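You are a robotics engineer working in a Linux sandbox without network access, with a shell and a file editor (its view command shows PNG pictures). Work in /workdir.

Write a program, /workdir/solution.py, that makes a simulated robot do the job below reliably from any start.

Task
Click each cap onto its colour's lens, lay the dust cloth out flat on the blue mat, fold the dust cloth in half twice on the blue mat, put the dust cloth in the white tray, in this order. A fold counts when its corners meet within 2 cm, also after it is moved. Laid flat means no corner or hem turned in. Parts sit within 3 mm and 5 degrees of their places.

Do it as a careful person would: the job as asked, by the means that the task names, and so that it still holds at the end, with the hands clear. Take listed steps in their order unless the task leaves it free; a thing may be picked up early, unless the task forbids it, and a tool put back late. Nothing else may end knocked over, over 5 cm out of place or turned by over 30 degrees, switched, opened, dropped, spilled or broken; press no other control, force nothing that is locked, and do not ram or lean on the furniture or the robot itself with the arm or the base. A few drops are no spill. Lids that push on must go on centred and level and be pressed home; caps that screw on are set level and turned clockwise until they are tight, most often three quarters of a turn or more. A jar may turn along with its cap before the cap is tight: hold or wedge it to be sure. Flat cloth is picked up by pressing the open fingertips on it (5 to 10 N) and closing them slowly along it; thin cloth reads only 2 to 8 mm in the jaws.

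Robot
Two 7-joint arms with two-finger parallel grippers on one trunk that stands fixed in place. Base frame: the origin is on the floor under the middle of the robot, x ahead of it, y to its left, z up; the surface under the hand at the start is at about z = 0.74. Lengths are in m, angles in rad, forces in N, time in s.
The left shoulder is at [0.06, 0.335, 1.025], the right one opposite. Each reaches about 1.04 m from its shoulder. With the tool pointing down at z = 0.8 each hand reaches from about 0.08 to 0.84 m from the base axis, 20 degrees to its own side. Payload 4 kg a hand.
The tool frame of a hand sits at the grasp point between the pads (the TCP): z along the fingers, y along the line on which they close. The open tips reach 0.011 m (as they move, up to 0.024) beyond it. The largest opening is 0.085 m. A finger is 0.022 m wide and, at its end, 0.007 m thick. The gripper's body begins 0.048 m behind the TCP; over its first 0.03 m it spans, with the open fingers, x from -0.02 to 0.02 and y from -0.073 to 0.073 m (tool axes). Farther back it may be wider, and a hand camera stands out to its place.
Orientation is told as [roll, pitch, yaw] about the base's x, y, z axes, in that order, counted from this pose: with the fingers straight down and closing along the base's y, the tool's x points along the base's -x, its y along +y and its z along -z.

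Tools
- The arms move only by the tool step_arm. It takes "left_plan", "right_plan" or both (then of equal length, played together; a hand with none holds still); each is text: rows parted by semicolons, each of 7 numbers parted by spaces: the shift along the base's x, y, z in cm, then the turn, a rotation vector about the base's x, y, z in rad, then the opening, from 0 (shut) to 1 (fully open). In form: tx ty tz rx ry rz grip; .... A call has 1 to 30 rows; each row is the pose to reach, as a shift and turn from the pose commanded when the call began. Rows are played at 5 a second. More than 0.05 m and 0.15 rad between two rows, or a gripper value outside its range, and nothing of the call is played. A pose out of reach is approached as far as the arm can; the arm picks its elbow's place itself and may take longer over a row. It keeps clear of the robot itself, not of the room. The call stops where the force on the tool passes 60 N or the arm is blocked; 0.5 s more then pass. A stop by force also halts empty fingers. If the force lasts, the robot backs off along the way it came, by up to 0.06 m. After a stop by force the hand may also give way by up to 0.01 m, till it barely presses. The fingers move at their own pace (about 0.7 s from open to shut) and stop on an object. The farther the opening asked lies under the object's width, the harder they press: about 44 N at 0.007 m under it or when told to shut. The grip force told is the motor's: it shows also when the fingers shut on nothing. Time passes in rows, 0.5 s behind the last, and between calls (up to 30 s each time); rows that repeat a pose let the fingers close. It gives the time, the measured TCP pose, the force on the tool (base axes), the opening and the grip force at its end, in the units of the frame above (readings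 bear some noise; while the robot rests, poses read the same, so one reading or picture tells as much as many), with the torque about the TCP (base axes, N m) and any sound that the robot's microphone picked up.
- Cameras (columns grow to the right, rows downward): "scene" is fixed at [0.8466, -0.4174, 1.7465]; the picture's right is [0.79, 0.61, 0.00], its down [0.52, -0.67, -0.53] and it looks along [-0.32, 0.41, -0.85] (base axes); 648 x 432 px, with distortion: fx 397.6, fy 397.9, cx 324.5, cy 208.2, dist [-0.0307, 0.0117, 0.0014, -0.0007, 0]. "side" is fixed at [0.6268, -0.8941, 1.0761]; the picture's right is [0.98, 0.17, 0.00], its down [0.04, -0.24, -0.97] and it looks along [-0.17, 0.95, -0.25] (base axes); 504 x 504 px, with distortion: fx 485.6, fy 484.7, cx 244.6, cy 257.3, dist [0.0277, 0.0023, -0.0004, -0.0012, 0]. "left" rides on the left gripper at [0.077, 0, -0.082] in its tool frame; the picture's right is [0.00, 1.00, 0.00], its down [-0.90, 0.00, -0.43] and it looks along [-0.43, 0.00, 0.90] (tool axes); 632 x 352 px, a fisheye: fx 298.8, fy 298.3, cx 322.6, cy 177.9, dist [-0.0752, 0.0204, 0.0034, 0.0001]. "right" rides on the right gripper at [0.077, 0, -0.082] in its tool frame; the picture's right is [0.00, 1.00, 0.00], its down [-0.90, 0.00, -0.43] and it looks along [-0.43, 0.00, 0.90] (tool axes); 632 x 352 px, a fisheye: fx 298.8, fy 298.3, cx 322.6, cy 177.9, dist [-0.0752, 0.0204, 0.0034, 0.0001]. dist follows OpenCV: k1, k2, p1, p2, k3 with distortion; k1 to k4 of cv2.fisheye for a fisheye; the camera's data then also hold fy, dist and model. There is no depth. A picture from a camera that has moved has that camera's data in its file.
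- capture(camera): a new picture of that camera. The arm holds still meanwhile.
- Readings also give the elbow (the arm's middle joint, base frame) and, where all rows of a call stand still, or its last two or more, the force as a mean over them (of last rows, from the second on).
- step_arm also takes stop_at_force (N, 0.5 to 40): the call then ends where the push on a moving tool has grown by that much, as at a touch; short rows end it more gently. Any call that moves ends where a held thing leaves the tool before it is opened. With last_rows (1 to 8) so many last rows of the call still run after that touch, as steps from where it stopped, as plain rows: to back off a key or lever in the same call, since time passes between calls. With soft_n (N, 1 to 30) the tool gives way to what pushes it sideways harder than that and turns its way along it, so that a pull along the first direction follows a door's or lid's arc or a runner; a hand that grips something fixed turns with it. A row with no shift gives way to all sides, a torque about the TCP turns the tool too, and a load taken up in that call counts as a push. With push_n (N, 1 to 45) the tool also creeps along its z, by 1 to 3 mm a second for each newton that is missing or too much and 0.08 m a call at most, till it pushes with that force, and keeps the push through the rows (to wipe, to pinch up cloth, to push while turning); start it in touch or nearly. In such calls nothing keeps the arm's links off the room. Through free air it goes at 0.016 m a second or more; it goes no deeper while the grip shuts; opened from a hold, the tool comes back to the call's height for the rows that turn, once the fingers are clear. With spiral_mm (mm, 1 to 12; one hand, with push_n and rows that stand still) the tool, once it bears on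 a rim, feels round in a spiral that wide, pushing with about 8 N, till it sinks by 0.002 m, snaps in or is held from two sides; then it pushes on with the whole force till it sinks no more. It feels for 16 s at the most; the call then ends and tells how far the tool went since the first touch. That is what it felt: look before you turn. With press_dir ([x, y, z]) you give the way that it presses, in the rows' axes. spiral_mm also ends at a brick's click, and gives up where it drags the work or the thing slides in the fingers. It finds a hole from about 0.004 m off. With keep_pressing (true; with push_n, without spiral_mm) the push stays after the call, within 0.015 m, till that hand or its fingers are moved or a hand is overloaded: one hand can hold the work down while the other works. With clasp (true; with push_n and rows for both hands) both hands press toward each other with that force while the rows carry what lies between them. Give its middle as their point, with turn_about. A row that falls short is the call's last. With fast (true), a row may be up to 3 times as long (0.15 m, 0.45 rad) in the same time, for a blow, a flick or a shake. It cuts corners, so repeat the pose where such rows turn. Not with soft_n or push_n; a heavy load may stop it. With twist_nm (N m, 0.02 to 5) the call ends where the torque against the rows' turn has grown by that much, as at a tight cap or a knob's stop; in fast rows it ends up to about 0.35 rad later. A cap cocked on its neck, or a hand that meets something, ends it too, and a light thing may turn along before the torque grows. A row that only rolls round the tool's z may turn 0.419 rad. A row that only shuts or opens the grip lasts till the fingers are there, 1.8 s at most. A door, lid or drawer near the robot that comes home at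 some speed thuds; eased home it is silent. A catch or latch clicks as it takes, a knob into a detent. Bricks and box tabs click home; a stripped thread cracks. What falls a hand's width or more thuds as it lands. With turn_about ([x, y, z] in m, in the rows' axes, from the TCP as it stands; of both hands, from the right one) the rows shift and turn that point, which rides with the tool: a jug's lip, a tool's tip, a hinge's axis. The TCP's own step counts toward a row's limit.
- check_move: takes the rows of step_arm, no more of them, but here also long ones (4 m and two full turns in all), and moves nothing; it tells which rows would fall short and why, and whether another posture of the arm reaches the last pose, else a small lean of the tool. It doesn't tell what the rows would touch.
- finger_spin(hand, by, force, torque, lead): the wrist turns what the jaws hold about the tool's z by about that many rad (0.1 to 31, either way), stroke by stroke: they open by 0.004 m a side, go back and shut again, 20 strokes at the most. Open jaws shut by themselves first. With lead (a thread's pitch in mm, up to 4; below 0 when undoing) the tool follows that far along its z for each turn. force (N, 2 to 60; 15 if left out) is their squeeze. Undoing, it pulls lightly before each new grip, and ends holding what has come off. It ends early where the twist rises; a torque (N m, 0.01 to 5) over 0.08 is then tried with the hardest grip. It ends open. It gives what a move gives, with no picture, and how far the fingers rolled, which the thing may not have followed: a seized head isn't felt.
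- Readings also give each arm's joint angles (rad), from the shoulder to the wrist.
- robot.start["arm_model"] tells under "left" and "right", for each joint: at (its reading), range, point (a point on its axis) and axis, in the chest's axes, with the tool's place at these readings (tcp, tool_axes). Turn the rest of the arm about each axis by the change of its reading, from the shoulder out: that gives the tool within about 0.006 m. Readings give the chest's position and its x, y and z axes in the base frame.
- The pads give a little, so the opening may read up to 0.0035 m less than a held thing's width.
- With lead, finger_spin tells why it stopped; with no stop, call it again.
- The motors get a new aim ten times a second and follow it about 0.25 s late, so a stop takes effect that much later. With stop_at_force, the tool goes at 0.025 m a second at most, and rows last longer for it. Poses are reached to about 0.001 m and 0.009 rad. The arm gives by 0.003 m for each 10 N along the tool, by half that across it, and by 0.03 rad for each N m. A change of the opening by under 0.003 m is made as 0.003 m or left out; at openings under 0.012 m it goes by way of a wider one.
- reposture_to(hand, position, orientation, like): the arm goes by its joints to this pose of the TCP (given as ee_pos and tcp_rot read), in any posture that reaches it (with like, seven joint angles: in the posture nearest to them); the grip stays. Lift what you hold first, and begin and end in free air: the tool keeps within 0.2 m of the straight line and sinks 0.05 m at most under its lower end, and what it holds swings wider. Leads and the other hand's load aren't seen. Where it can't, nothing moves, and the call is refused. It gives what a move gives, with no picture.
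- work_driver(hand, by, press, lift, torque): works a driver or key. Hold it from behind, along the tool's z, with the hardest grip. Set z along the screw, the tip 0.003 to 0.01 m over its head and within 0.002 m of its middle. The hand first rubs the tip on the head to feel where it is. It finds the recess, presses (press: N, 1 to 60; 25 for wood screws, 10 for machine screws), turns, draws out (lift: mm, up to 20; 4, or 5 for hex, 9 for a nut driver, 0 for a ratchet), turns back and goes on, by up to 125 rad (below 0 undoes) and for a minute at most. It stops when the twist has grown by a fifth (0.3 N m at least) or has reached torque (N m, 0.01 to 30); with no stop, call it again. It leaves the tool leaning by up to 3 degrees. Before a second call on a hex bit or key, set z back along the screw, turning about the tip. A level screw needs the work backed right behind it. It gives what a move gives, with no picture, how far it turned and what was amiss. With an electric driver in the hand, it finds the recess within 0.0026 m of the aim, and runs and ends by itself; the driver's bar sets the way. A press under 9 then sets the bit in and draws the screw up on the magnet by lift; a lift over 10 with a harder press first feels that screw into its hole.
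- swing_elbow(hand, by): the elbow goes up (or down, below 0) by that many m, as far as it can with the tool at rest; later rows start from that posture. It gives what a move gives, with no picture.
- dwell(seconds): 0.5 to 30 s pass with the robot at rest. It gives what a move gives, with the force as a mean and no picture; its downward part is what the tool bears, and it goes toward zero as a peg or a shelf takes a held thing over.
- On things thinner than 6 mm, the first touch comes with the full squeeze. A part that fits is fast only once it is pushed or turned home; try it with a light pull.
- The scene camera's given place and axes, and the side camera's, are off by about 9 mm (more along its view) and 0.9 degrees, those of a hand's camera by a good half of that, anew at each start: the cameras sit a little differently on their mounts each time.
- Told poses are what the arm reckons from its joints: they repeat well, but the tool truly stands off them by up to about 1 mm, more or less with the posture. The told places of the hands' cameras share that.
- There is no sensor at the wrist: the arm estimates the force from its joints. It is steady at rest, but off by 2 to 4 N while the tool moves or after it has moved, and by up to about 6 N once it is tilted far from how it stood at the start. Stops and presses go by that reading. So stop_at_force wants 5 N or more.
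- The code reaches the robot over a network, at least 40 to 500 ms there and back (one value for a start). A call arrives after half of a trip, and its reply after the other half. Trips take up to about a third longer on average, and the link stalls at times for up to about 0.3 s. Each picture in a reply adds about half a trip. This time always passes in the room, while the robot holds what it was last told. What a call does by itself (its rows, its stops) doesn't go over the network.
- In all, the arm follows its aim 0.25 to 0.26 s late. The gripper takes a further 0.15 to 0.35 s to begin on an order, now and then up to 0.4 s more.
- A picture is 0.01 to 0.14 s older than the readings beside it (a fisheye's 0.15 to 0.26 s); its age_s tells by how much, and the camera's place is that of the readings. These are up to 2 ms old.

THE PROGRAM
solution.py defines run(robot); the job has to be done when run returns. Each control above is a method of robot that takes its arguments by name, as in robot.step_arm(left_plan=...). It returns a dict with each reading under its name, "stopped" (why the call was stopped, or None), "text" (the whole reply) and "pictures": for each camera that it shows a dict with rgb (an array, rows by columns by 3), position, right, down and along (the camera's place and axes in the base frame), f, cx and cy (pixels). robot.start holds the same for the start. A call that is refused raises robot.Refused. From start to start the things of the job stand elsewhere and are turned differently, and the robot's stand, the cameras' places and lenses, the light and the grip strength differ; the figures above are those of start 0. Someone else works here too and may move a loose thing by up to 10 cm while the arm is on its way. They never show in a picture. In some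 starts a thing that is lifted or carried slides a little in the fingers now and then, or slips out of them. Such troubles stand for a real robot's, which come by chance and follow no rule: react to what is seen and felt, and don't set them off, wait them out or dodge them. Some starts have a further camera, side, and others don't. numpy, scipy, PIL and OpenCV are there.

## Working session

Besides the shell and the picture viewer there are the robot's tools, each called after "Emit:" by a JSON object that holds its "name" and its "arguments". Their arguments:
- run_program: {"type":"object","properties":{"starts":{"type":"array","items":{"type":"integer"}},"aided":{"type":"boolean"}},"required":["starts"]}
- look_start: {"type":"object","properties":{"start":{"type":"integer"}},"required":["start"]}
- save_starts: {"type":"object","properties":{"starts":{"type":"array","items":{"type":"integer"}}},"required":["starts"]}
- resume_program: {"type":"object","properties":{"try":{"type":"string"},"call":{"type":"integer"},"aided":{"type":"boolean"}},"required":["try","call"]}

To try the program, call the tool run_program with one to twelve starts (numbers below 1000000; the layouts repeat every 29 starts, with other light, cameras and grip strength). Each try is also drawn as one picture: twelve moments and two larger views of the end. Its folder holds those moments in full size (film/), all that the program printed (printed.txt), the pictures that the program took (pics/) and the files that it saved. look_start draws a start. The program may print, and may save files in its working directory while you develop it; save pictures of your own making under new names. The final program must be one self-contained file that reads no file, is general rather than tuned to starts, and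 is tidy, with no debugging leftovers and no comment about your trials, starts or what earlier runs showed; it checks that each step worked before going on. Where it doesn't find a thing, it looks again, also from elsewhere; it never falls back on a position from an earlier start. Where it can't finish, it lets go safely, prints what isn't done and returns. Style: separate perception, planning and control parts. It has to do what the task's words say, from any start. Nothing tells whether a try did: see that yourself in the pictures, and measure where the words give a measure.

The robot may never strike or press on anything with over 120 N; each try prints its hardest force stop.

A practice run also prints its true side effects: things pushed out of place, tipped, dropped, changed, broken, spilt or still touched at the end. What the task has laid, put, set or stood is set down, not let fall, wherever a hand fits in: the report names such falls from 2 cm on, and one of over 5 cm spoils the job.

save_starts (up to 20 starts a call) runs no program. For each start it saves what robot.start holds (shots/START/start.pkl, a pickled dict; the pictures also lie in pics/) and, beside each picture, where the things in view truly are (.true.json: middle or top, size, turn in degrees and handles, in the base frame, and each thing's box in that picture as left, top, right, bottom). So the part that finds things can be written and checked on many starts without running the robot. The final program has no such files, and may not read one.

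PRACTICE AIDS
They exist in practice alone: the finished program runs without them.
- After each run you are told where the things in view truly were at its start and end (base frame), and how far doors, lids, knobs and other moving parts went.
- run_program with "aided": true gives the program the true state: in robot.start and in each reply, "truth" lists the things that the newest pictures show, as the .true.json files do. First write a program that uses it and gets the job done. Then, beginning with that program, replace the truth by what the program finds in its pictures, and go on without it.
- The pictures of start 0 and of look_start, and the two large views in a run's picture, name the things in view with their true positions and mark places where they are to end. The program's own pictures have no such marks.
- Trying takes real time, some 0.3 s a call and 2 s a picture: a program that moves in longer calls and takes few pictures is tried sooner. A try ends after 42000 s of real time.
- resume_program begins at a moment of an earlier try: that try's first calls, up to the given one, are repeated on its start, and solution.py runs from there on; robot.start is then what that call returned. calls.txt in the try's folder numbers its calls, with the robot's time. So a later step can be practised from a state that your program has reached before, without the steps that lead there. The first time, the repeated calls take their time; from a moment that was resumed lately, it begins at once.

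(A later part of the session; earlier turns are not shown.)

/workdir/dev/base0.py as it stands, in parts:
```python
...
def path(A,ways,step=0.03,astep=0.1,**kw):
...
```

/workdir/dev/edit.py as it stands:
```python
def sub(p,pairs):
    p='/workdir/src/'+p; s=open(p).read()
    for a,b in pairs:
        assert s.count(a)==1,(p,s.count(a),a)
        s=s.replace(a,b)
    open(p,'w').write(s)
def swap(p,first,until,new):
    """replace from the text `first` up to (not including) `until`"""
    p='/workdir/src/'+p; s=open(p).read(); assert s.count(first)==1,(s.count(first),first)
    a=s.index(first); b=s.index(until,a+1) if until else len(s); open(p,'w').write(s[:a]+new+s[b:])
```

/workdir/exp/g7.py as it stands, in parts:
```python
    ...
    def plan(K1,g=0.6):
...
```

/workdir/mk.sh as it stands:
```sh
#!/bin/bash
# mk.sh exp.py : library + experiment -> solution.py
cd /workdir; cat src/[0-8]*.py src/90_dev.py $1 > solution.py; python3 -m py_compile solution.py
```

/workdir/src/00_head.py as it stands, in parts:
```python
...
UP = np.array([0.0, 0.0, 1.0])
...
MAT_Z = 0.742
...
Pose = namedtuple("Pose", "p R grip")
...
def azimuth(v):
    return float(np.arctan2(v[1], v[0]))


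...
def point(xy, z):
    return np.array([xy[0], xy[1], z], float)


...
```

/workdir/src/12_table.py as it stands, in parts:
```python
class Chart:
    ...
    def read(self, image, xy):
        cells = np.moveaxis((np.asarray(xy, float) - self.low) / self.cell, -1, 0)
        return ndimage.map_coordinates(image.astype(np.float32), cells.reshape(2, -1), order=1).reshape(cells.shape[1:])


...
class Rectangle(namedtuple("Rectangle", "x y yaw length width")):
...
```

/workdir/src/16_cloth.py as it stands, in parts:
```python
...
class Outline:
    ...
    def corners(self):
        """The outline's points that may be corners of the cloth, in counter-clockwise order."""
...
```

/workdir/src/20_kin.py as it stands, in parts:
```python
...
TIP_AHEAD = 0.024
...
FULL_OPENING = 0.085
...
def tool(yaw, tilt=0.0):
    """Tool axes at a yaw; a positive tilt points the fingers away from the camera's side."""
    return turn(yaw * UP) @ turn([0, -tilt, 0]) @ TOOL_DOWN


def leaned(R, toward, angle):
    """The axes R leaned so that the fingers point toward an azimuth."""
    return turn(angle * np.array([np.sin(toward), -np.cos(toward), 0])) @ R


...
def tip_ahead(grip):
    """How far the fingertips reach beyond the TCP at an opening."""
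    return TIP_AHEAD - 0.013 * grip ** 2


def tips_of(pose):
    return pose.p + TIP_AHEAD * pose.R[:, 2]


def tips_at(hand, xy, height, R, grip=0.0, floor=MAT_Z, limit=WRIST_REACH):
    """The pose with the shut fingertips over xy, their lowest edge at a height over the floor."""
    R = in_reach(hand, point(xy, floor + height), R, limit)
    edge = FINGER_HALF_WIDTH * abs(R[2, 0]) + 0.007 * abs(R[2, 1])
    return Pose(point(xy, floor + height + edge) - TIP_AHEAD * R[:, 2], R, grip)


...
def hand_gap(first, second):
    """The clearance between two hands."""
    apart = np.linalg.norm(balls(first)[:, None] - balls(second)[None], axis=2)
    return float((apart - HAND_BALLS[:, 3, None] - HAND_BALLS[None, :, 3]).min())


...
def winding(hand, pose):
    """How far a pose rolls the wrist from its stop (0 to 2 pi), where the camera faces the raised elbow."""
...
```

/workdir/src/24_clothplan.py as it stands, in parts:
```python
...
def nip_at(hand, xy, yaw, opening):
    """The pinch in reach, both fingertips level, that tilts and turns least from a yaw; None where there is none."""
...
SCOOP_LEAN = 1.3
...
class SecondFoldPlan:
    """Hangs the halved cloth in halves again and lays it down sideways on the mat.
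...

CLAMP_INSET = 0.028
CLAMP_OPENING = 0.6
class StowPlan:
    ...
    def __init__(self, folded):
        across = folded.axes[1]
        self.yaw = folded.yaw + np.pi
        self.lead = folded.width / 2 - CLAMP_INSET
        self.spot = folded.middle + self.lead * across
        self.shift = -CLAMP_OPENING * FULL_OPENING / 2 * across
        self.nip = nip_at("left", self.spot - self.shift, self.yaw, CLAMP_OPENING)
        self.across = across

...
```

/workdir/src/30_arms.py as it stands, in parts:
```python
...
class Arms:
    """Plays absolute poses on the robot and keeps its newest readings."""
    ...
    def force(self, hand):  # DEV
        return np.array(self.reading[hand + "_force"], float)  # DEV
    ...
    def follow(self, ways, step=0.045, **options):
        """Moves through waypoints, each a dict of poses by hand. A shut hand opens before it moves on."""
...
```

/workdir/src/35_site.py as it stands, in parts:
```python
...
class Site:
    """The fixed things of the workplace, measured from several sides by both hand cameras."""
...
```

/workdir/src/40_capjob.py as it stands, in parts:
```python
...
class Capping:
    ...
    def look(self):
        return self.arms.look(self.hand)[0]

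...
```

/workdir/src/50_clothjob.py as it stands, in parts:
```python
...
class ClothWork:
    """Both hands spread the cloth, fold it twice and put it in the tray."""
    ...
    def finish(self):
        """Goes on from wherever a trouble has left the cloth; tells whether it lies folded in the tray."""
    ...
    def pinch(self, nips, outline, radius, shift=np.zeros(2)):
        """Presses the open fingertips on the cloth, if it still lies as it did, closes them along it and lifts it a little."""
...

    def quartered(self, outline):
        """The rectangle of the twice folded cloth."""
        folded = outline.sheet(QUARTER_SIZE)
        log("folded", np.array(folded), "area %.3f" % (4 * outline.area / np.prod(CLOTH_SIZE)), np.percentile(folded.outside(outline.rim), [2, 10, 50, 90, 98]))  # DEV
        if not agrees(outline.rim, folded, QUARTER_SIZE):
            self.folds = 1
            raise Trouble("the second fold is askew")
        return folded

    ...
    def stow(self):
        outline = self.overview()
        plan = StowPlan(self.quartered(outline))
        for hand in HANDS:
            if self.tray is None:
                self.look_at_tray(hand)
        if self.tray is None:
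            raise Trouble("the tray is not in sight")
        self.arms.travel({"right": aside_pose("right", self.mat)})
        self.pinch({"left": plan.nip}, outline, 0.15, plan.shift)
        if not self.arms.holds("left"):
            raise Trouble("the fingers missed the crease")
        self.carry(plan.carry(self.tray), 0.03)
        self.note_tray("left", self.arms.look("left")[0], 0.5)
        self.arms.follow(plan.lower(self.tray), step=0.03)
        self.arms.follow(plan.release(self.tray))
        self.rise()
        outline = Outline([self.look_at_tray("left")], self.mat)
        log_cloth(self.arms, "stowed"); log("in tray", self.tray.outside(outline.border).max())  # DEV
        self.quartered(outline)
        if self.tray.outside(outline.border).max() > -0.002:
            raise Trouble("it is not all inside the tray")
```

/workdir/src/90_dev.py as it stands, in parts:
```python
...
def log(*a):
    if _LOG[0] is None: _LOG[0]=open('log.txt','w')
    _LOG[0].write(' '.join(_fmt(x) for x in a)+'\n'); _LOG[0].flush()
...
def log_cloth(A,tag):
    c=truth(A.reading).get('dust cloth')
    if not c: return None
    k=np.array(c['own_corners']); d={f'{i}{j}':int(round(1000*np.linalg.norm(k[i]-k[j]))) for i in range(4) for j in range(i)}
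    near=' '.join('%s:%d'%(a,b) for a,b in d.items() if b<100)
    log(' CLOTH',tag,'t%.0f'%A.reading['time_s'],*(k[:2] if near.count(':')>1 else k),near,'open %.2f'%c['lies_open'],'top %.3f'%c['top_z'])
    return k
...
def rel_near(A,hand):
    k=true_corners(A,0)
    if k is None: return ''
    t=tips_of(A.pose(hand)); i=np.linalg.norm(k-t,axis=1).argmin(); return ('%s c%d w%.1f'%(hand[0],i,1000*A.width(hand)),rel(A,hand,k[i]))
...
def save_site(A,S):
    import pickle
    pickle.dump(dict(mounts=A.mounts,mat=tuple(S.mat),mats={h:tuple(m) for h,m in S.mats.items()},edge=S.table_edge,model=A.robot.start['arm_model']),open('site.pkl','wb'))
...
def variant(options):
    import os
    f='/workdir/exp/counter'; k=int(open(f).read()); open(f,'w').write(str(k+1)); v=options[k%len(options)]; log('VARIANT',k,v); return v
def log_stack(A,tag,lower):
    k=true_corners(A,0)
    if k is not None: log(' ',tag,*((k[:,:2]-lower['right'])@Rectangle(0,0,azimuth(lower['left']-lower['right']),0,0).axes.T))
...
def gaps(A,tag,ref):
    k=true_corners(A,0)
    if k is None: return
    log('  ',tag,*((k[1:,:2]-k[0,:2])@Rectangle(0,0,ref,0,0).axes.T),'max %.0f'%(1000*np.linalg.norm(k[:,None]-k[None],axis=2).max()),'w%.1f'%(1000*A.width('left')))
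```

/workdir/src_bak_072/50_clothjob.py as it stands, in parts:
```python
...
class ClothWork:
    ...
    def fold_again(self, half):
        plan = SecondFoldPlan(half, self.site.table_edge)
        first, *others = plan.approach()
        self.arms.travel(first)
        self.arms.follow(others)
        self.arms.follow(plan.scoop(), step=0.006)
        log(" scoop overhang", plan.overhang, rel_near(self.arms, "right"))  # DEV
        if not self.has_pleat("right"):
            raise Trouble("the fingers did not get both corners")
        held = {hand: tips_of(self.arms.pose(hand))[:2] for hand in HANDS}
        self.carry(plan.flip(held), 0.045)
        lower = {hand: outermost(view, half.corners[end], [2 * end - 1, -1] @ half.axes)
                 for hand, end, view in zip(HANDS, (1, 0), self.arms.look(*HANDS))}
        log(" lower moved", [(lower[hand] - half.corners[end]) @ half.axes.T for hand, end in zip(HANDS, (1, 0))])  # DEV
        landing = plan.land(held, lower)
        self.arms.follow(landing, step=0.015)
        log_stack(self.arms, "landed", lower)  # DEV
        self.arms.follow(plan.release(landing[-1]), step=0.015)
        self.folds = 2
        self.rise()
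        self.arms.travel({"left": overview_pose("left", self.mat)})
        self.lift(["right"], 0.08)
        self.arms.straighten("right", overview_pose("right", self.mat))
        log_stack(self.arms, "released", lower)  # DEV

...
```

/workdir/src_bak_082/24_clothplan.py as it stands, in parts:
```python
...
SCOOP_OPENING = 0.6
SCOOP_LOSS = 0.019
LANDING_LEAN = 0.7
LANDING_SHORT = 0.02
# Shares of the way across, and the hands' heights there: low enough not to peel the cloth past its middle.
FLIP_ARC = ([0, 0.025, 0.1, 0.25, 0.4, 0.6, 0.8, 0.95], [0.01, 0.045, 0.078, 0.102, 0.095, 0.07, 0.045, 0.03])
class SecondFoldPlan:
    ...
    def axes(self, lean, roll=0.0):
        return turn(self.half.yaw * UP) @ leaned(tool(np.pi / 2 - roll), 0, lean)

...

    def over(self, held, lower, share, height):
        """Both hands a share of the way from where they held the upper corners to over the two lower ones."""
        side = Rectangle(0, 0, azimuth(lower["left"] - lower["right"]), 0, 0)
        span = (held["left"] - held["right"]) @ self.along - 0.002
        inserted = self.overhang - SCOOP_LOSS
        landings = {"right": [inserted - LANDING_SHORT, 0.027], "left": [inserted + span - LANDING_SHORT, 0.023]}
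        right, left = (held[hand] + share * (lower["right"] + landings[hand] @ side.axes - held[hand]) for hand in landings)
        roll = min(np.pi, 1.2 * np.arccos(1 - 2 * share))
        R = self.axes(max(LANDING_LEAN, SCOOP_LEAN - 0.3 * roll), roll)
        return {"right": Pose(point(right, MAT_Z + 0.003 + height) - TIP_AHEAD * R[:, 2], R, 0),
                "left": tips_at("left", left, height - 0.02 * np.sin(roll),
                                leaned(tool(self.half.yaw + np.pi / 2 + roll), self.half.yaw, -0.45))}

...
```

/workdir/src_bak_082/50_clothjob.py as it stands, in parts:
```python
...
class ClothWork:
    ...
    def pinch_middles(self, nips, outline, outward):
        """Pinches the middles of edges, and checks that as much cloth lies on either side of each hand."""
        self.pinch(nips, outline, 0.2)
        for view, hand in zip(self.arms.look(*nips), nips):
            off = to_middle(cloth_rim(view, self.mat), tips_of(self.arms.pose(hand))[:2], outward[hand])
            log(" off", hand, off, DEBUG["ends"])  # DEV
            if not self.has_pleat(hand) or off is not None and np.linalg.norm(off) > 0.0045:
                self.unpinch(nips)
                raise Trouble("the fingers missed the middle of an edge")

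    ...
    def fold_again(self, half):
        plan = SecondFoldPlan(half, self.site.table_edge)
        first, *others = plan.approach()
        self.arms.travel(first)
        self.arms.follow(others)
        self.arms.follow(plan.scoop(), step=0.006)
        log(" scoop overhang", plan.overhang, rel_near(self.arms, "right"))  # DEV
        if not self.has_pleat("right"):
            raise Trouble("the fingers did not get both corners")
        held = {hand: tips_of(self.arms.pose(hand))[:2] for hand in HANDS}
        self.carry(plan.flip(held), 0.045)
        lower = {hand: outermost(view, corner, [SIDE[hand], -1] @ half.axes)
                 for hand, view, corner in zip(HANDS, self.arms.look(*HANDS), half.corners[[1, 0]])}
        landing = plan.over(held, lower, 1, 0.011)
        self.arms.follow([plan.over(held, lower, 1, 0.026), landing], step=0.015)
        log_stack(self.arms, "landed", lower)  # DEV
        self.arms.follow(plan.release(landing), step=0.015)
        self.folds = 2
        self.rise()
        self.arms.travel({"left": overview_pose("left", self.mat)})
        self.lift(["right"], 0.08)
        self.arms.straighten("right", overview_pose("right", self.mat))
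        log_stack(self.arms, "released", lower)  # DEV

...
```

```bash
cd /workdir && for d in runs/084* runs/085*; do echo == $d; grep -v "^site\|straighten\|^tray" $d/log.txt | cut -c1-190; done
```

```text
== runs/084_start6
 CLOTH overview t136 [407 -180 732] [409 116 727] 21:2 30:4 open 0.52 top 0.760
half ([493 -31 45 198 298] [-1.5 -1.0 -0.1 1.6 2.0])
 pinch 0.000 [0.2 8.8] (3.19 0.00) ((l c2 w2.2 [-139 -146 19.9]))
 scoop [425 -34] w 2.2000
 CLOTH scooped t163 [424 -183 741] [419 109 739] 21:3 30:4 open 0.48 top 0.777
   hung [11.0 52] [12.0 63] [1.0 -20.0] max 86 w2.2
   laid [26 -10.0] [22 9.0] [-1.0 23] max 43 w2.2
   released [28 -10.0] [23 9.0] [-2.0 22] max 44 w25.5
 CLOTH overview t185 [448 -7.0 743] [476 -17.0 743] 10:30 20:25 21:20 30:22 31:44 32:28 open 0.26 top 0.787
 CLOTH overview t204 [448 -7.0 743] [476 -17.0 743] 10:30 20:25 21:20 30:22 31:44 32:28 open 0.26 top 0.787
folded [554 41 -220 195 152] area 1.037 [-8.6 -2.8 0.1 12.4 25]
CRASH Traceback (most recent call last):
  File "solution.py", line 1866, in run
    W.stow(); gaps(A,'end',0)
    ~~~~~~^^
  File "solution.py", line 1745, in stow
    plan = StowPlan(self.quartered(outline))
                    ~~~~~~~~~~~~~~^^^^^^^^^
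  File "solution.py", line 1726, in quartered
    raise Trouble("the second fold is askew")
<run_path>.Trouble: the second fold is askew

== runs/085_start8
 CLOTH overview t128 [406 -145 730] [408 150 721] 21:5 30:5 open 0.51 top 0.759
half ([492 6.8 44 198 299] [-0.7 -0.6 -0.0 1.6 3.8])
 pinch 0.000 [1.3 9.0] (3.19 0.00) ((l c2 w2.0 [-144 -142 25]))
 scoop [422 3.8] w 2.9000
 CLOTH scooped t154 [421 -151 742] [414 142 738] 21:2 30:8 open 0.48 top 0.779
   hung [6.0 49] [4.0 51] [5.0 -23] max 75 w2.0
   laid [-3.0 26] [-3.0 37] [7.0 16.0] max 37 w2.0
   released [-2.0 29] [-2.0 40] [6.0 14.0] max 40 w25.2
 CLOTH overview t173 [440 55 745] [438 84 743] 10:29 20:40 21:11 30:16 31:18 32:28 open 0.28 top 0.773
 CLOTH overview t190 [440 55 745] [438 84 743] 10:29 20:40 21:11 30:16 31:18 32:28 open 0.28 top 0.773
folded [547 114 -75 200 145] area 1.106 [-5.6 -2.2 0.1 3.8 16.3]
CRASH Traceback (most recent call last):
  File "solution.py", line 1866, in run
    W.stow(); gaps(A,'end',0)
    ~~~~~~^^
  File "solution.py", line 1745, in stow
    plan = StowPlan(self.quartered(outline))
                    ~~~~~~~~~~~~~~^^^^^^^^^
  File "solution.py", line 1726, in quartered
    raise Trouble("the second fold is askew")
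<run_path>.Trouble: the second fold is askew
```

```bash
cd /workdir && cat > /tmp/m.py <<'EOF'
exec(open('/workdir/dev/lib.py').read())
rows=[]
for r in sys.argv[1:]:
    fs=sorted(glob.glob(f'/workdir/runs/{r}*/pics/*.png'))
    fs=fs[-7:]
    pick=[fs[1],fs[2],fs[4]]
    rows.append([cv2.imread(f)[:,70:570][::-1,::-1] for f in pick])
    print([f.split('/')[-1] for f in fs], len(glob.glob(f'/workdir/runs/{r}*/film/*')))
cv2.imwrite('/workdir/v/m1.png',np.vstack([np.hstack(r) for r in rows]))
EOF
python3 /tmp/m.py 084 085; ls runs/084_start6/film
```

```text
['112_left.png', '117_left.png', '123_left.png', '124_right.png', '130_left.png', '134_left.png', '135_right.png'] 12
['109_left.png', '113_left.png', '119_left.png', '120_right.png', '126_left.png', '131_left.png', '132_right.png'] 12
00_0s.png
01_19s.png
02_31s.png
03_48s.png
04_61s.png
05_83s.png
06_94s.png
07_114s.png
08_129s.png
09_155s.png
10_172s.png
11_205s.png
```

View /workdir/v/m1.png

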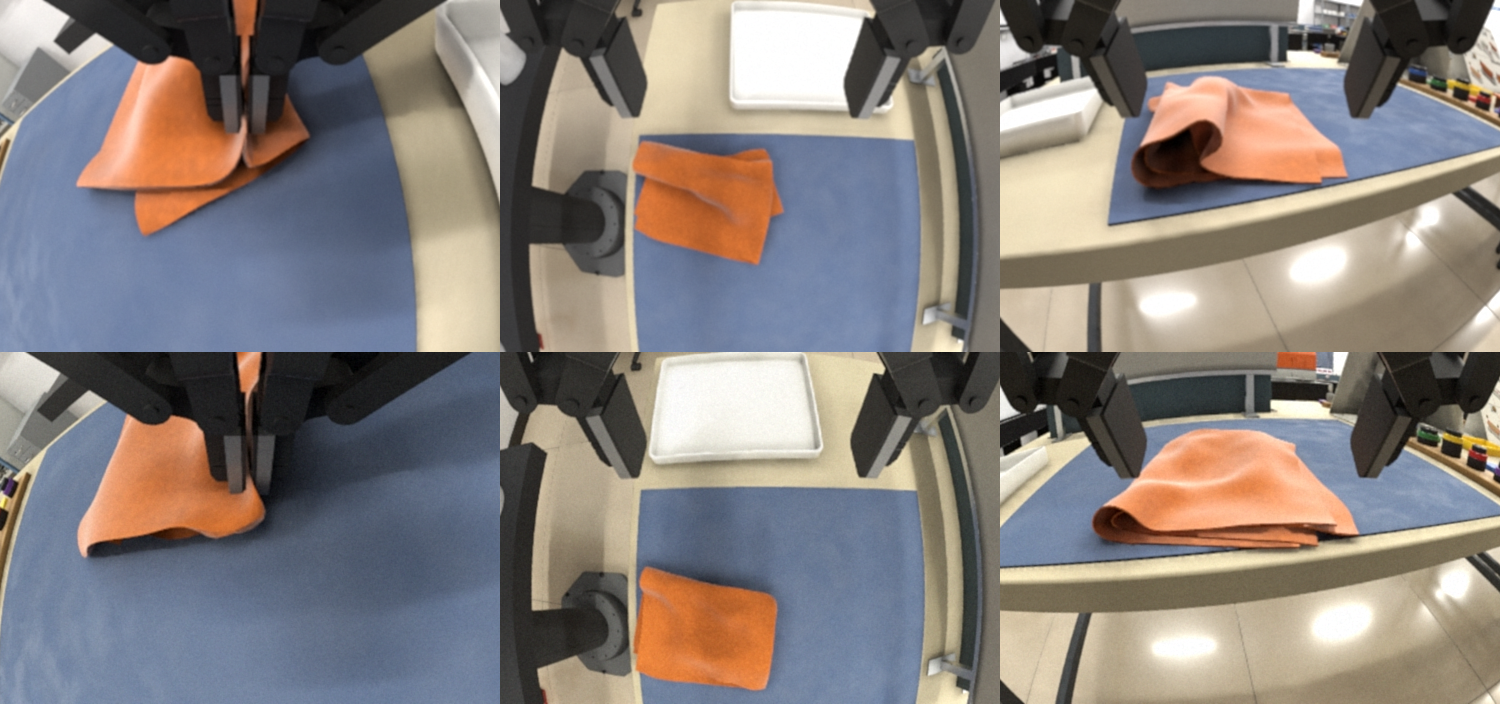

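```bash
cd /workdir && cp -r src src_bak_085Y && cp src/90_dev.py /tmp/90_dev.py && cp src_bak_082/*.py src/ && cp /tmp/90_dev.py src/ && cat > /tmp/e4.py <<'EOF'
import sys; sys.path.insert(0,'/workdir/dev')
from edit import *
P='24_clothplan.py'; J='50_clothjob.py'
sub(P,[("SCOOP_LOSS = 0.019\nLANDING_LEAN = 0.7\nLANDING_SHORT = 0.02\n","SCOOP_LOSS = 0.016\nLANDING_LEAN = -0.15\nPIN = [0.002]\n")])
swap(P,'    def over(self','CLAMP_INSET = ','''    def over(self, held, lower, share, height, least_lean=0.7):
        """Both hands a share of the way from where they held the upper corners to over the two lower ones."""
        side = Rectangle(0, 0, azimuth(lower["left"] - lower["right"]), 0, 0)
        span = (held["left"] - held["right"]) @ self.along - 0.003
        inserted = self.overhang - SCOOP_LOSS
        landings = {"right": [inserted, 0.022], "left": [inserted + span, 0.023]}
        right, left = (held[hand] + share * (lower["right"] + landings[hand] @ side.axes - held[hand]) for hand in landings)
        roll = min(np.pi, 1.2 * np.arccos(1 - 2 * share))
        R = self.axes(max(least_lean, SCOOP_LEAN - 0.5 * roll), roll)
        return {"right": Pose(point(right, MAT_Z + 0.003 + height) - TIP_AHEAD * R[:, 2], R, 0),
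                "left": tips_at("left", left, height - 0.02 * np.sin(roll),
                                leaned(tool(self.half.yaw + np.pi / 2 + roll), self.half.yaw, -0.45))}

    def flip(self, held):
        lower = dict(zip(("right", "left"), self.half.corners))
        return [self.over(held, lower, share, np.interp(share, *FLIP_ARC)) for share in (1 - np.cos(np.linspace(0, 2.7, 21))) / 2]

    def land(self, held, lower):
        return [self.over(held, lower, 1, 0.024, 0.5), self.over(held, lower, 1, 0.011, LANDING_LEAN)]

    def release(self, poses):
        """The right hand's front finger holds the corners down while the other one opens away from them."""
        left, right = poses["left"], poses["right"]
        pin = point(tips_of(right), MAT_Z + 0.001 + PIN[0])
        ways = [Pose(pin - grip * FULL_OPENING / 2 * right.R[:, 1] - tip_ahead(grip) * right.R[:, 2], right.R, grip)
                for grip in (0, 0.08, 0.15, 0.2, 0.25, 0.3, 0.35, 0.4, 0.4, 0.4)]
        return [*({"right": pose} for pose in ways), {"right": ways[-1]._replace(p=ways[-1].p + 0.04 * UP)},
                {"left": tips_at("left", tips_of(left)[:2] + 0.025 * self.along, 0.05, left.R, 0.3)}]


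''')
sub(J,[("np.linalg.norm(off) > 0.0045","np.linalg.norm(off) > 0.006")])
swap(J,'        landing = plan.over(held, lower, 1, 0.011)','    def quartered','''        landing = plan.land(held, lower)
        self.arms.follow(landing, step=0.015)
        log_stack(self.arms, "landed", lower); log("   ", rel_near(self.arms, "right")); self.arms.look("right")  # DEV
        ways = plan.release(landing[-1])  # DEV
        for part in (ways[:1], ways[1:-2], ways[-2:-1], ways[-1:]):  # DEV
            self.arms.follow(part, step=0.015); log_stack(self.arms, "F%.0f" % self.arms.force("right")[2], lower); self.arms.look("right")  # DEV
        self.folds = 2

''')
sub(P,[('''        self.nip = nip_at("left", self.spot - self.shift, self.yaw, CLAMP_OPENING)
''','''        self.nip = nip_at("left", self.spot - self.shift, self.yaw, CLAMP_OPENING)
''')])
sub(J,[('''        self.pinch({"left": plan.nip}, outline, 0.15, plan.shift)
''','''        gaps(self.arms, "before", plan.yaw - np.pi)  # DEV
        self.pinch({"left": plan.nip}, outline, 0.15, plan.shift)
'''),('''log_cloth(self.arms, "stowed"); ''','''gaps(self.arms, "stowed", self.tray.yaw); ''')])
EOF
python3 /tmp/e4.py; cat > exp/a3.py <<'EOF'
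CLOTH_TRIES=1
def run(robot):
    try:
        A=Arms(robot); S=Site(A); save_site(A,S); W=ClothWork(A,S); PIN[0]=variant([0.002,0.008])
        log('DONE',W.finish())
    except Exception as e:
        import traceback; log('CRASH',traceback.format_exc()[-600:])
EOF
./mk.sh exp/a3.py; python3 - <<'EOF'
exec(open('/workdir/dev/lib.py').read())
half=Rectangle(0.535,0.001,0.4,0.198,0.3); p=SecondFoldPlan(half,0.432)
held={'right':p.spot,'left':half.corners[2]-0.02*half.axes[0]-0.02*half.axes[1]}
lower=dict(zip(("right", "left"), half.corners))
for w in p.flip(held)[::4]+p.land(held,lower): print(np.round(tips_of(w['right']),3),np.round(w['right'].R[:,1],2),round(hand_gap(w['left'],w['right']),3),round(winding('right',w['right']),2))
for w in p.release(p.land(held,lower)[-1])[:-1:3]: print(np.round(w['right'].p,4),w['right'].grip)
EOF
```

```text
[0.422 0.099 0.755] [-0.2  -0.09 -0.98] 0.13 1.82
[0.428 0.081 0.81 ] [-0.62  0.4  -0.68] 0.13 2.21
[0.445 0.033 0.846] [-0.57  0.81 -0.18] 0.13 2.26
[ 0.468 -0.031  0.824] [-0.11  0.97  0.23] 0.129 3.27
[ 0.49  -0.094  0.793] [0.4  0.74 0.55] 0.106 4.13
[ 0.505 -0.137  0.775] [0.7  0.3  0.64] 0.094 4.71
[ 0.509 -0.149  0.769] [0.81 0.34 0.48] 0.079 4.72
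[ 0.509 -0.149  0.756] [ 0.91  0.39 -0.15] 0.026 1.57
[ 0.5126 -0.1474  0.7687] 0
[ 0.5048 -0.1507  0.7695] 0.2
[ 0.4988 -0.1533  0.7694] 0.35
[ 0.4968 -0.1541  0.7692] 0.4
```

```bash
cd /workdir; ls; wc -l src/*; cat exp/a3.py; cat mk.sh; cat dev/lg.sh
```

```text
__pycache__
dev
exp
mk.sh
montage.py
pics
pv.sh
runs
shots
solution.py
src
src_bak_049
src_bak_050
src_bak_052
src_bak_057
src_bak_071
src_bak_072
src_bak_075
src_bak_082
src_bak_085Y
start0
v
   68 src/00_head.py
   97 src/10_see.py
  124 src/12_table.py
  172 src/14_caps.py
  156 src/16_cloth.py
   45 src/18_tray.py
  109 src/20_kin.py
   20 src/21_survey.py
   70 src/22_capplan.py
  297 src/24_clothplan.py
  118 src/30_arms.py
   37 src/35_site.py
  197 src/40_capjob.py
  280 src/50_clothjob.py
   96 src/90_dev.py
 1886 total
CLOTH_TRIES=1
def run(robot):
    try:
        A=Arms(robot); S=Site(A); save_site(A,S); W=ClothWork(A,S); PIN[0]=variant([0.002,0.008])
        log('DONE',W.finish())
    except Exception as e:
        import traceback; log('CRASH',traceback.format_exc()[-600:])
#!/bin/bash
# mk.sh exp.py : library + experiment -> solution.py
cd /workdir; cat src/[0-8]*.py src/90_dev.py $1 > solution.py; python3 -m py_compile solution.py
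#!/bin/bash
# lg.sh run [grep-v pattern]
for d in /workdir/runs/$1_start*; do echo "== ${d##*start}"; grep -v "${2:-^$}" $d/log.txt | cut -c1-${3:-200}; done
```

```bash
cd /workdir; cat src/24_clothplan.py
```

```text
# ---------------------------------------------------------------------------
# Planning: where to take hold of the cloth
# ---------------------------------------------------------------------------

SIDE = {"left": 1, "right": -1}
CORNER_INSET = np.array([0.02, 0.013])
CORNER_OPENING = 0.45
# A pinch on the lying cloth: the fingers close at xy, along the edge there.
Nip = namedtuple("Nip", "xy yaw tilt opening")


def overview_pose(hand, mat):
    return Pose(np.array([mat.x - 0.06, mat.y + SIDE[hand] * 0.16, TABLE_Z + 0.33]), tool(SIDE[hand] * np.pi / 2, -0.25), 1)


def aside_pose(hand, mat):
    return Pose(np.array([mat.x - 0.2, SIDE[hand] * 0.45, TABLE_Z + 0.28]), tool(SIDE[hand] * np.pi / 2), 1)


def looking_pose(xy, yaw, height):
    """The pose whose camera looks down on a place, clear of the fingers."""
    return Pose(point(xy + 0.054 * heading(yaw), TABLE_Z + height), tool(yaw, -0.25), 1)


def tray_poses(mat):
    """For each hand, a pose from which its camera sees the table to the left of the mat."""
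    beside = mat.middle + [-0.03, mat.width / 2 + 0.14]
    return {"left": looking_pose(beside, np.pi / 2, 0.3),
            "right": tips_at("right", beside - [0.08, 0.27], 0.27, tool(-np.pi / 2, 0.1), 1)}


def nip_at(hand, xy, yaw, opening):
    """The pinch in reach, both fingertips level, that tilts and turns least from a yaw; None where there is none."""
    options = [(turned, tilt) for turned in (0, -0.17, 0.17, -0.35, 0.35) for tilt in np.arange(-0.75, 0.31, 0.025)]
    for turned, tilt in sorted(options, key=lambda option: 0.35 * abs(option[0]) + abs(option[1])):
        nip = Nip(xy, yaw + turned, tilt, opening)
        if wrist_distance(hand, *nip_pose(nip, 0.04)[:2]) <= WRIST_REACH + 0.005:
            return nip
    return None


def nip_pose(nip, height):
    """The pose with the fingers' lowest edges at a height over the pinch."""
    R = tool(nip.yaw, nip.tilt)
    past = FINGER_HALF_WIDTH * np.clip(nip.tilt / 0.3, -1, 1) * np.cos(nip.tilt) * heading(nip.yaw)
    edge = FINGER_HALF_WIDTH * abs(np.sin(nip.tilt))
    return Pose(point(nip.xy + past, MAT_Z + height + edge) - TIP_AHEAD * R[:, 2], R, nip.opening)


def corner_nip(hand, corner):
    """The pinch at a corner, and the turn that brings its trailing edge round toward the robot."""
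    trailing = corner.ahead if hand == "left" else corner.behind
    xy = corner.xy + CORNER_INSET @ [heading(trailing), heading(trailing + SIDE[hand] * np.pi / 2)]
    swing = wrap(np.pi - trailing)

    def room(nip):
        first = winding(hand, nip_pose(nip, 0))
        last = winding(hand, Pose(np.array([0.6, SIDE[hand] * 0.13, 0.85]), tool(nip.yaw + swing), 0))
        return min(abs(wrap(first)), abs(wrap(last)), 0.5) - max(nip.tilt, 0) - 9 * (abs(last - first + swing) > np.pi) - 0.01 * first

    nips = [nip for way in (1, -1) if (nip := nip_at(hand, xy, trailing + way * np.pi / 2, CORNER_OPENING))]
    if not nips:
        return None
    nip = max(nips, key=room)
    return nip._replace(tilt=min(nip.tilt, -0.3)) if hand == "left" else nip, swing


def short_edge(corners):
    """The two corners, by hand, that most likely end one short edge of the cloth, and can be held uncrossed."""
    pairs = []
    for right in corners:
        for left in corners:
            way = left.xy - right.xy
            span, across = np.linalg.norm(way), azimuth(way)
            if 0.11 < span < CLOTH_SIZE[1] + 0.015 and corner_nip("left", left) and corner_nip("right", right):
                twist = abs(wrap(right.ahead - across)) + abs(wrap(left.behind - across - np.pi))
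                crossed = max(0, abs(wrap(across - np.pi / 2)) - 1.6)
                pairs.append((left.flaw + right.flaw + twist + 5 * crossed, len(pairs), {"left": left, "right": right}))
    DEBUG["pairs"] = [round(p[0], 2) for p in sorted(pairs)]  # DEV
    return min(pairs)[2] if pairs else None


# ---------------------------------------------------------------------------
# Planning: ways for the held cloth
# ---------------------------------------------------------------------------

class SpreadPlan:
    """Hangs the cloth by two corners in front of the table and draws it over the edge on to the mat."""

    def __init__(self, corners, mat):
        self.nips, self.swings = ({hand: corner_nip(hand, corners[hand])[k] for hand in HANDS} for k in (0, 1))
        self.origin = np.array([mat.x - mat.length / 2, np.clip(0, mat.y - 0.04, mat.y + 0.04)])
        self.across = azimuth(corners["left"].xy - corners["right"].xy)

    def making_room(self, hand):
        """Where the hand that has its corner waits, leaning away from the other corner."""
        nip = self.nips[hand]
        toward = self.across + (np.pi if hand == "left" else 0)
        return tips_at(hand, nip.xy, 0.03, leaned(tool(nip.yaw), toward, 0.45))

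    def both(self, ahead, height, lean, grip=0.0, share=1.0, half_span=CLOTH_SIZE[1] / 2 - CORNER_INSET[1] - 0.003):
        across = heading(np.pi / 2 + (1 - share) * wrap(self.across - np.pi / 2))
        return {hand: tips_at(hand, self.origin + [ahead, 0] + SIDE[hand] * half_span * across, height,
                              leaned(tool(self.nips[hand].yaw + share * self.swings[hand]), 0, lean), grip)
                for hand in HANDS}

    def hang(self):
        return [self.both(0.13, 0.18, 0, share=0.6, half_span=0.12), self.both(0.03, 0.36, -0.25), self.both(-0.045, 0.36, -0.3)]

    def lay(self):
        """Ends with a small step back, so that the leading hem does not roll under."""
        return [self.both(-0.045, 0.30, -0.3), self.both(0.025, 0.28, -0.15), self.both(0.265, 0.06, 0.25),
                self.both(0.425, 0.035, 0.3), self.both(0.415, 0.007, 0.3)]

    def release(self):
        return [self.both(0.415, 0.05, 0.3, 0.3)]


def loose_end(outline, mat, toward):
    """A hand, and its pinch on the part of the cloth that juts out farthest toward an azimuth."""
    inner = outline.chart.xy[outline.depths > min(0.02, 0.7 * outline.depths.max())]
    for xy in inner[np.argsort(-inner @ heading(toward))][::50]:
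        hand = "left" if xy[1] > mat.y else "right"
        if xy[0] > mat.x - mat.length / 2 + 0.015 and (nip := nip_at(hand, xy, SIDE[hand] * np.pi / 2, CORNER_OPENING)):
            return hand, nip
    raise Trouble("no part of the cloth is in reach")


def trailing_way(hand, pose, mat):
    """Lets the cloth hang out from one hand, and trails it down across the mat."""
    R = tool(azimuth(-pose.R[:, 0]))
    stops = [(tips_of(pose)[:2] - mat.middle, 0.36), ([-0.05, -0.1 * SIDE[hand]], 0.4), ([0.02, 0.17 * SIDE[hand]], 0.015)]
    return [{hand: tips_at(hand, mat.middle + xy, height, R)} for xy, height in stops]


def stroke(hand, start, end):
    """The shut fingertips' places at the two ends of a slide."""
    nip = nip_at(hand, max(start, end, key=lambda xy: np.linalg.norm(xy - SHOULDER[hand][:2])), np.pi, 0)
    if nip is None:
        raise Trouble("a corner is out of reach")
    return [nip._replace(xy=xy, tilt=min(nip.tilt, -0.3)) for xy in (start, end)]


def drawing_strokes(outline, mat):
    """Strokes that draw the cloth by two corners to the mat's free end: it gets taut, and what is turned under rolls out."""
    sheet = outline.sheet(CLOTH_SIZE)
    end = 1 if sheet.x < mat.x else -1
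    goal = np.array([mat.x + end * (mat.length / 2 - 0.012), np.clip(sheet.y, mat.y - 0.07, mat.y + 0.07)])
    strokes = {}
    for hand in HANDS:
        outward = np.array([end, SIDE[hand]])
        corner, inset = outline.border[np.argmax(outline.border @ (outward @ sheet.axes))], 0.013 * outward @ sheet.axes
        strokes[hand] = stroke(hand, corner - inset, goal + [0, SIDE[hand] * (CLOTH_SIZE[1] / 2 + 0.004)] - inset)
    return strokes


EDGE_INSET = 0.02
EDGE_OPENING = 0.5
FOLD_YAW = np.radians(20)
OVERHANG = 0.033


class FirstFoldPlan:
    """Lifts the cloth by the middles of its long edges, so that it hangs in halves, and lays it down aslant.

    The two left corners end up just over the table's edge, where a finger can get under both.
    """

    def __init__(self, corners, mat, table_edge):
        near_right, far_right, far_left, near_left = corners
        self.nips = {}
        for hand, near, far in (("left", near_left, far_left), ("right", near_right, far_right)):
            yaw = azimuth(far - near) + SIDE[hand] * np.pi / 2
            self.nips[hand] = nip_at(hand, (near + far) / 2 - EDGE_INSET * heading(yaw), yaw, EDGE_OPENING)
        self.half_span = np.linalg.norm(self.nips["left"].xy - self.nips["right"].xy) / 2 - 0.001
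        overhanging = np.array([table_edge - OVERHANG, min(0.15, mat.y + 0.17)])
        self.goal = Rectangle(*(overhanging + HALF_SIZE * [0.5, -0.5] @ Rectangle(0, 0, FOLD_YAW, 0, 0).axes), FOLD_YAW, *HALF_SIZE)

    def both(self, ahead, height, lean, grip=0.0):
        crease = self.goal.length / 2 - 0.0235 + ahead
        return {hand: tips_at(hand, self.goal.middle + np.array([crease, SIDE[hand] * self.half_span]) @ self.goal.axes, height,
                              leaned(tool(FOLD_YAW + SIDE[hand] * np.pi / 2), FOLD_YAW, -lean), grip) for hand in HANDS}

    def hang(self):
        return [self.both(0, 0.2, 0.1), self.both(-0.27, 0.2, 0.25), self.both(-0.26, 0.14, 0.25)]

    def lay(self):
        return [self.both(-0.056, 0.04, 0.3), self.both(0, 0.01, 0.45)]

    def release(self):
        return [{"right": self.both(0.025, 0.05, 0.45, 0.3)["right"]}]


SCOOP_INSET = 0.016
SCOOP_LEAN = 1.35
SCOOP_OPENING = 0.6
SCOOP_LOSS = 0.016
LANDING_LEAN = -0.15
PIN = [0.002]
# Shares of the way across, and the hands' heights there: low enough not to peel the cloth past its middle.
FLIP_ARC = ([0, 0.025, 0.1, 0.25, 0.4, 0.6, 0.8, 0.95], [0.01, 0.045, 0.078, 0.102, 0.095, 0.07, 0.045, 0.03])


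class SecondFoldPlan:
    """The right hand takes the overhanging corners and turns them over; the left, still on the crease, goes along."""

    def __init__(self, half, table_edge):
        self.half = half
        self.along, self.across = half.axes
        side = half.corners[3] - SCOOP_INSET * self.across
        self.spot = side + self.along * (table_edge - 0.01 - side[0]) / self.along[0]
        self.overhang = (self.spot - side) @ self.along

    def axes(self, lean, roll=0.0):
        return turn(self.half.yaw * UP) @ leaned(tool(np.pi / 2 - roll), 0, lean)

    def lower_finger_at(self, back, z, R, grip=SCOOP_OPENING):
        upward = R[:, 1] * np.sign(R[2, 1])
        tip = point(self.spot - back * self.along, z)
        return {"right": Pose(tip + upward * grip * FULL_OPENING / 2 - tip_ahead(grip) * R[:, 2], R, grip)}

    def approach(self):
        level = self.axes(SCOOP_LEAN)
        return [{"right": tips_at("right", [0.45, self.spot[1] - 0.1], 0.17, tool(-np.pi / 2), SCOOP_OPENING)},
                self.lower_finger_at(0.01, TABLE_Z + 0.12, self.axes(0.9, np.pi)),
                {"right": Pose(point(self.spot - 0.03 * self.along, TABLE_Z + 0.12), self.axes(1.0, np.pi / 2), SCOOP_OPENING)},
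                self.lower_finger_at(0.03, TABLE_Z + 0.08, self.axes(1.1)), self.lower_finger_at(0.04, TABLE_Z + 0.02, level),
                self.lower_finger_at(0.035, TABLE_Z - 0.031, level), self.lower_finger_at(0, TABLE_Z - 0.031, level)]

    def scoop(self):
        level = self.axes(SCOOP_LEAN)
        return [self.lower_finger_at(0.002, TABLE_Z - 0.005, level),
                *(self.lower_finger_at(0.003, TABLE_Z + 0.008, level, grip) for grip in (0.4, 0.25, 0.1, 0, 0, 0))]

    def over(self, held, lower, share, height, least_lean=0.7):
        """Both hands a share of the way from where they held the upper corners to over the two lower ones."""
        side = Rectangle(0, 0, azimuth(lower["left"] - lower["right"]), 0, 0)
        span = (held["left"] - held["right"]) @ self.along - 0.003
        inserted = self.overhang - SCOOP_LOSS
        landings = {"right": [inserted, 0.022], "left": [inserted + span, 0.023]}
        right, left = (held[hand] + share * (lower["right"] + landings[hand] @ side.axes - held[hand]) for hand in landings)
        roll = min(np.pi, 1.2 * np.arccos(1 - 2 * share))
        R = self.axes(max(least_lean, SCOOP_LEAN - 0.5 * roll), roll)
        return {"right": Pose(point(right, MAT_Z + 0.003 + height) - TIP_AHEAD * R[:, 2], R, 0),
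                "left": tips_at("left", left, height - 0.02 * np.sin(roll),
                                leaned(tool(self.half.yaw + np.pi / 2 + roll), self.half.yaw, -0.45))}

    def flip(self, held):
        lower = dict(zip(("right", "left"), self.half.corners))
        return [self.over(held, lower, share, np.interp(share, *FLIP_ARC)) for share in (1 - np.cos(np.linspace(0, 2.7, 21))) / 2]

    def land(self, held, lower):
        return [self.over(held, lower, 1, 0.024, 0.5), self.over(held, lower, 1, 0.011, LANDING_LEAN)]

    def release(self, poses):
        """The right hand's front finger holds the corners down while the other one opens away from them."""
        left, right = poses["left"], poses["right"]
        pin = point(tips_of(right), MAT_Z + 0.001 + PIN[0])
        ways = [Pose(pin - grip * FULL_OPENING / 2 * right.R[:, 1] - tip_ahead(grip) * right.R[:, 2], right.R, grip)
                for grip in (0, 0.08, 0.15, 0.2, 0.25, 0.3, 0.35, 0.4, 0.4, 0.4)]
        return [*({"right": pose} for pose in ways), {"right": ways[-1]._replace(p=ways[-1].p + 0.04 * UP)},
                {"left": tips_at("left", tips_of(left)[:2] + 0.025 * self.along, 0.05, left.R, 0.3)}]


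CLAMP_INSET = 0.028
CLAMP_OPENING = 0.6


class StowPlan:
    """The left hand clamps the folded cloth at its last crease and draws it over the wall into the tray."""

    def __init__(self, folded):
        across = folded.axes[1]
        self.yaw = folded.yaw + np.pi
        self.lead = folded.width / 2 - CLAMP_INSET
        self.spot = folded.middle + self.lead * across
        self.shift = -CLAMP_OPENING * FULL_OPENING / 2 * across
        self.nip = nip_at("left", self.spot - self.shift, self.yaw, CLAMP_OPENING)
        self.across = across

    @staticmethod
    def at(tray, ahead, height, grip=0.0):
        return {"left": tips_at("left", tray.middle + ahead * tray.axes[1], height, tool(tray.yaw + np.pi), grip)}

    def carry(self, tray):
        """The way to just before the tray's wall; none for a cloth that is there already."""
        ahead = (self.spot - tray.middle) @ tray.axes[1]
        return [{"left": tips_at("left", self.spot + 0.03 * self.across, 0.04, tool(self.yaw))},
                *(self.at(tray, *stop) for stop in ((-0.26, 0.05), (-0.16, 0.075)) if stop[0] > ahead)]

    def lower(self, tray):
        return [self.at(tray, 0, 0.07), self.at(tray, self.lead - 0.015, 0.055), self.at(tray, self.lead + 0.012, 0.015)]

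    def release(self, tray):
        return [self.at(tray, self.lead + 0.015, 0.06, 0.2)]
```

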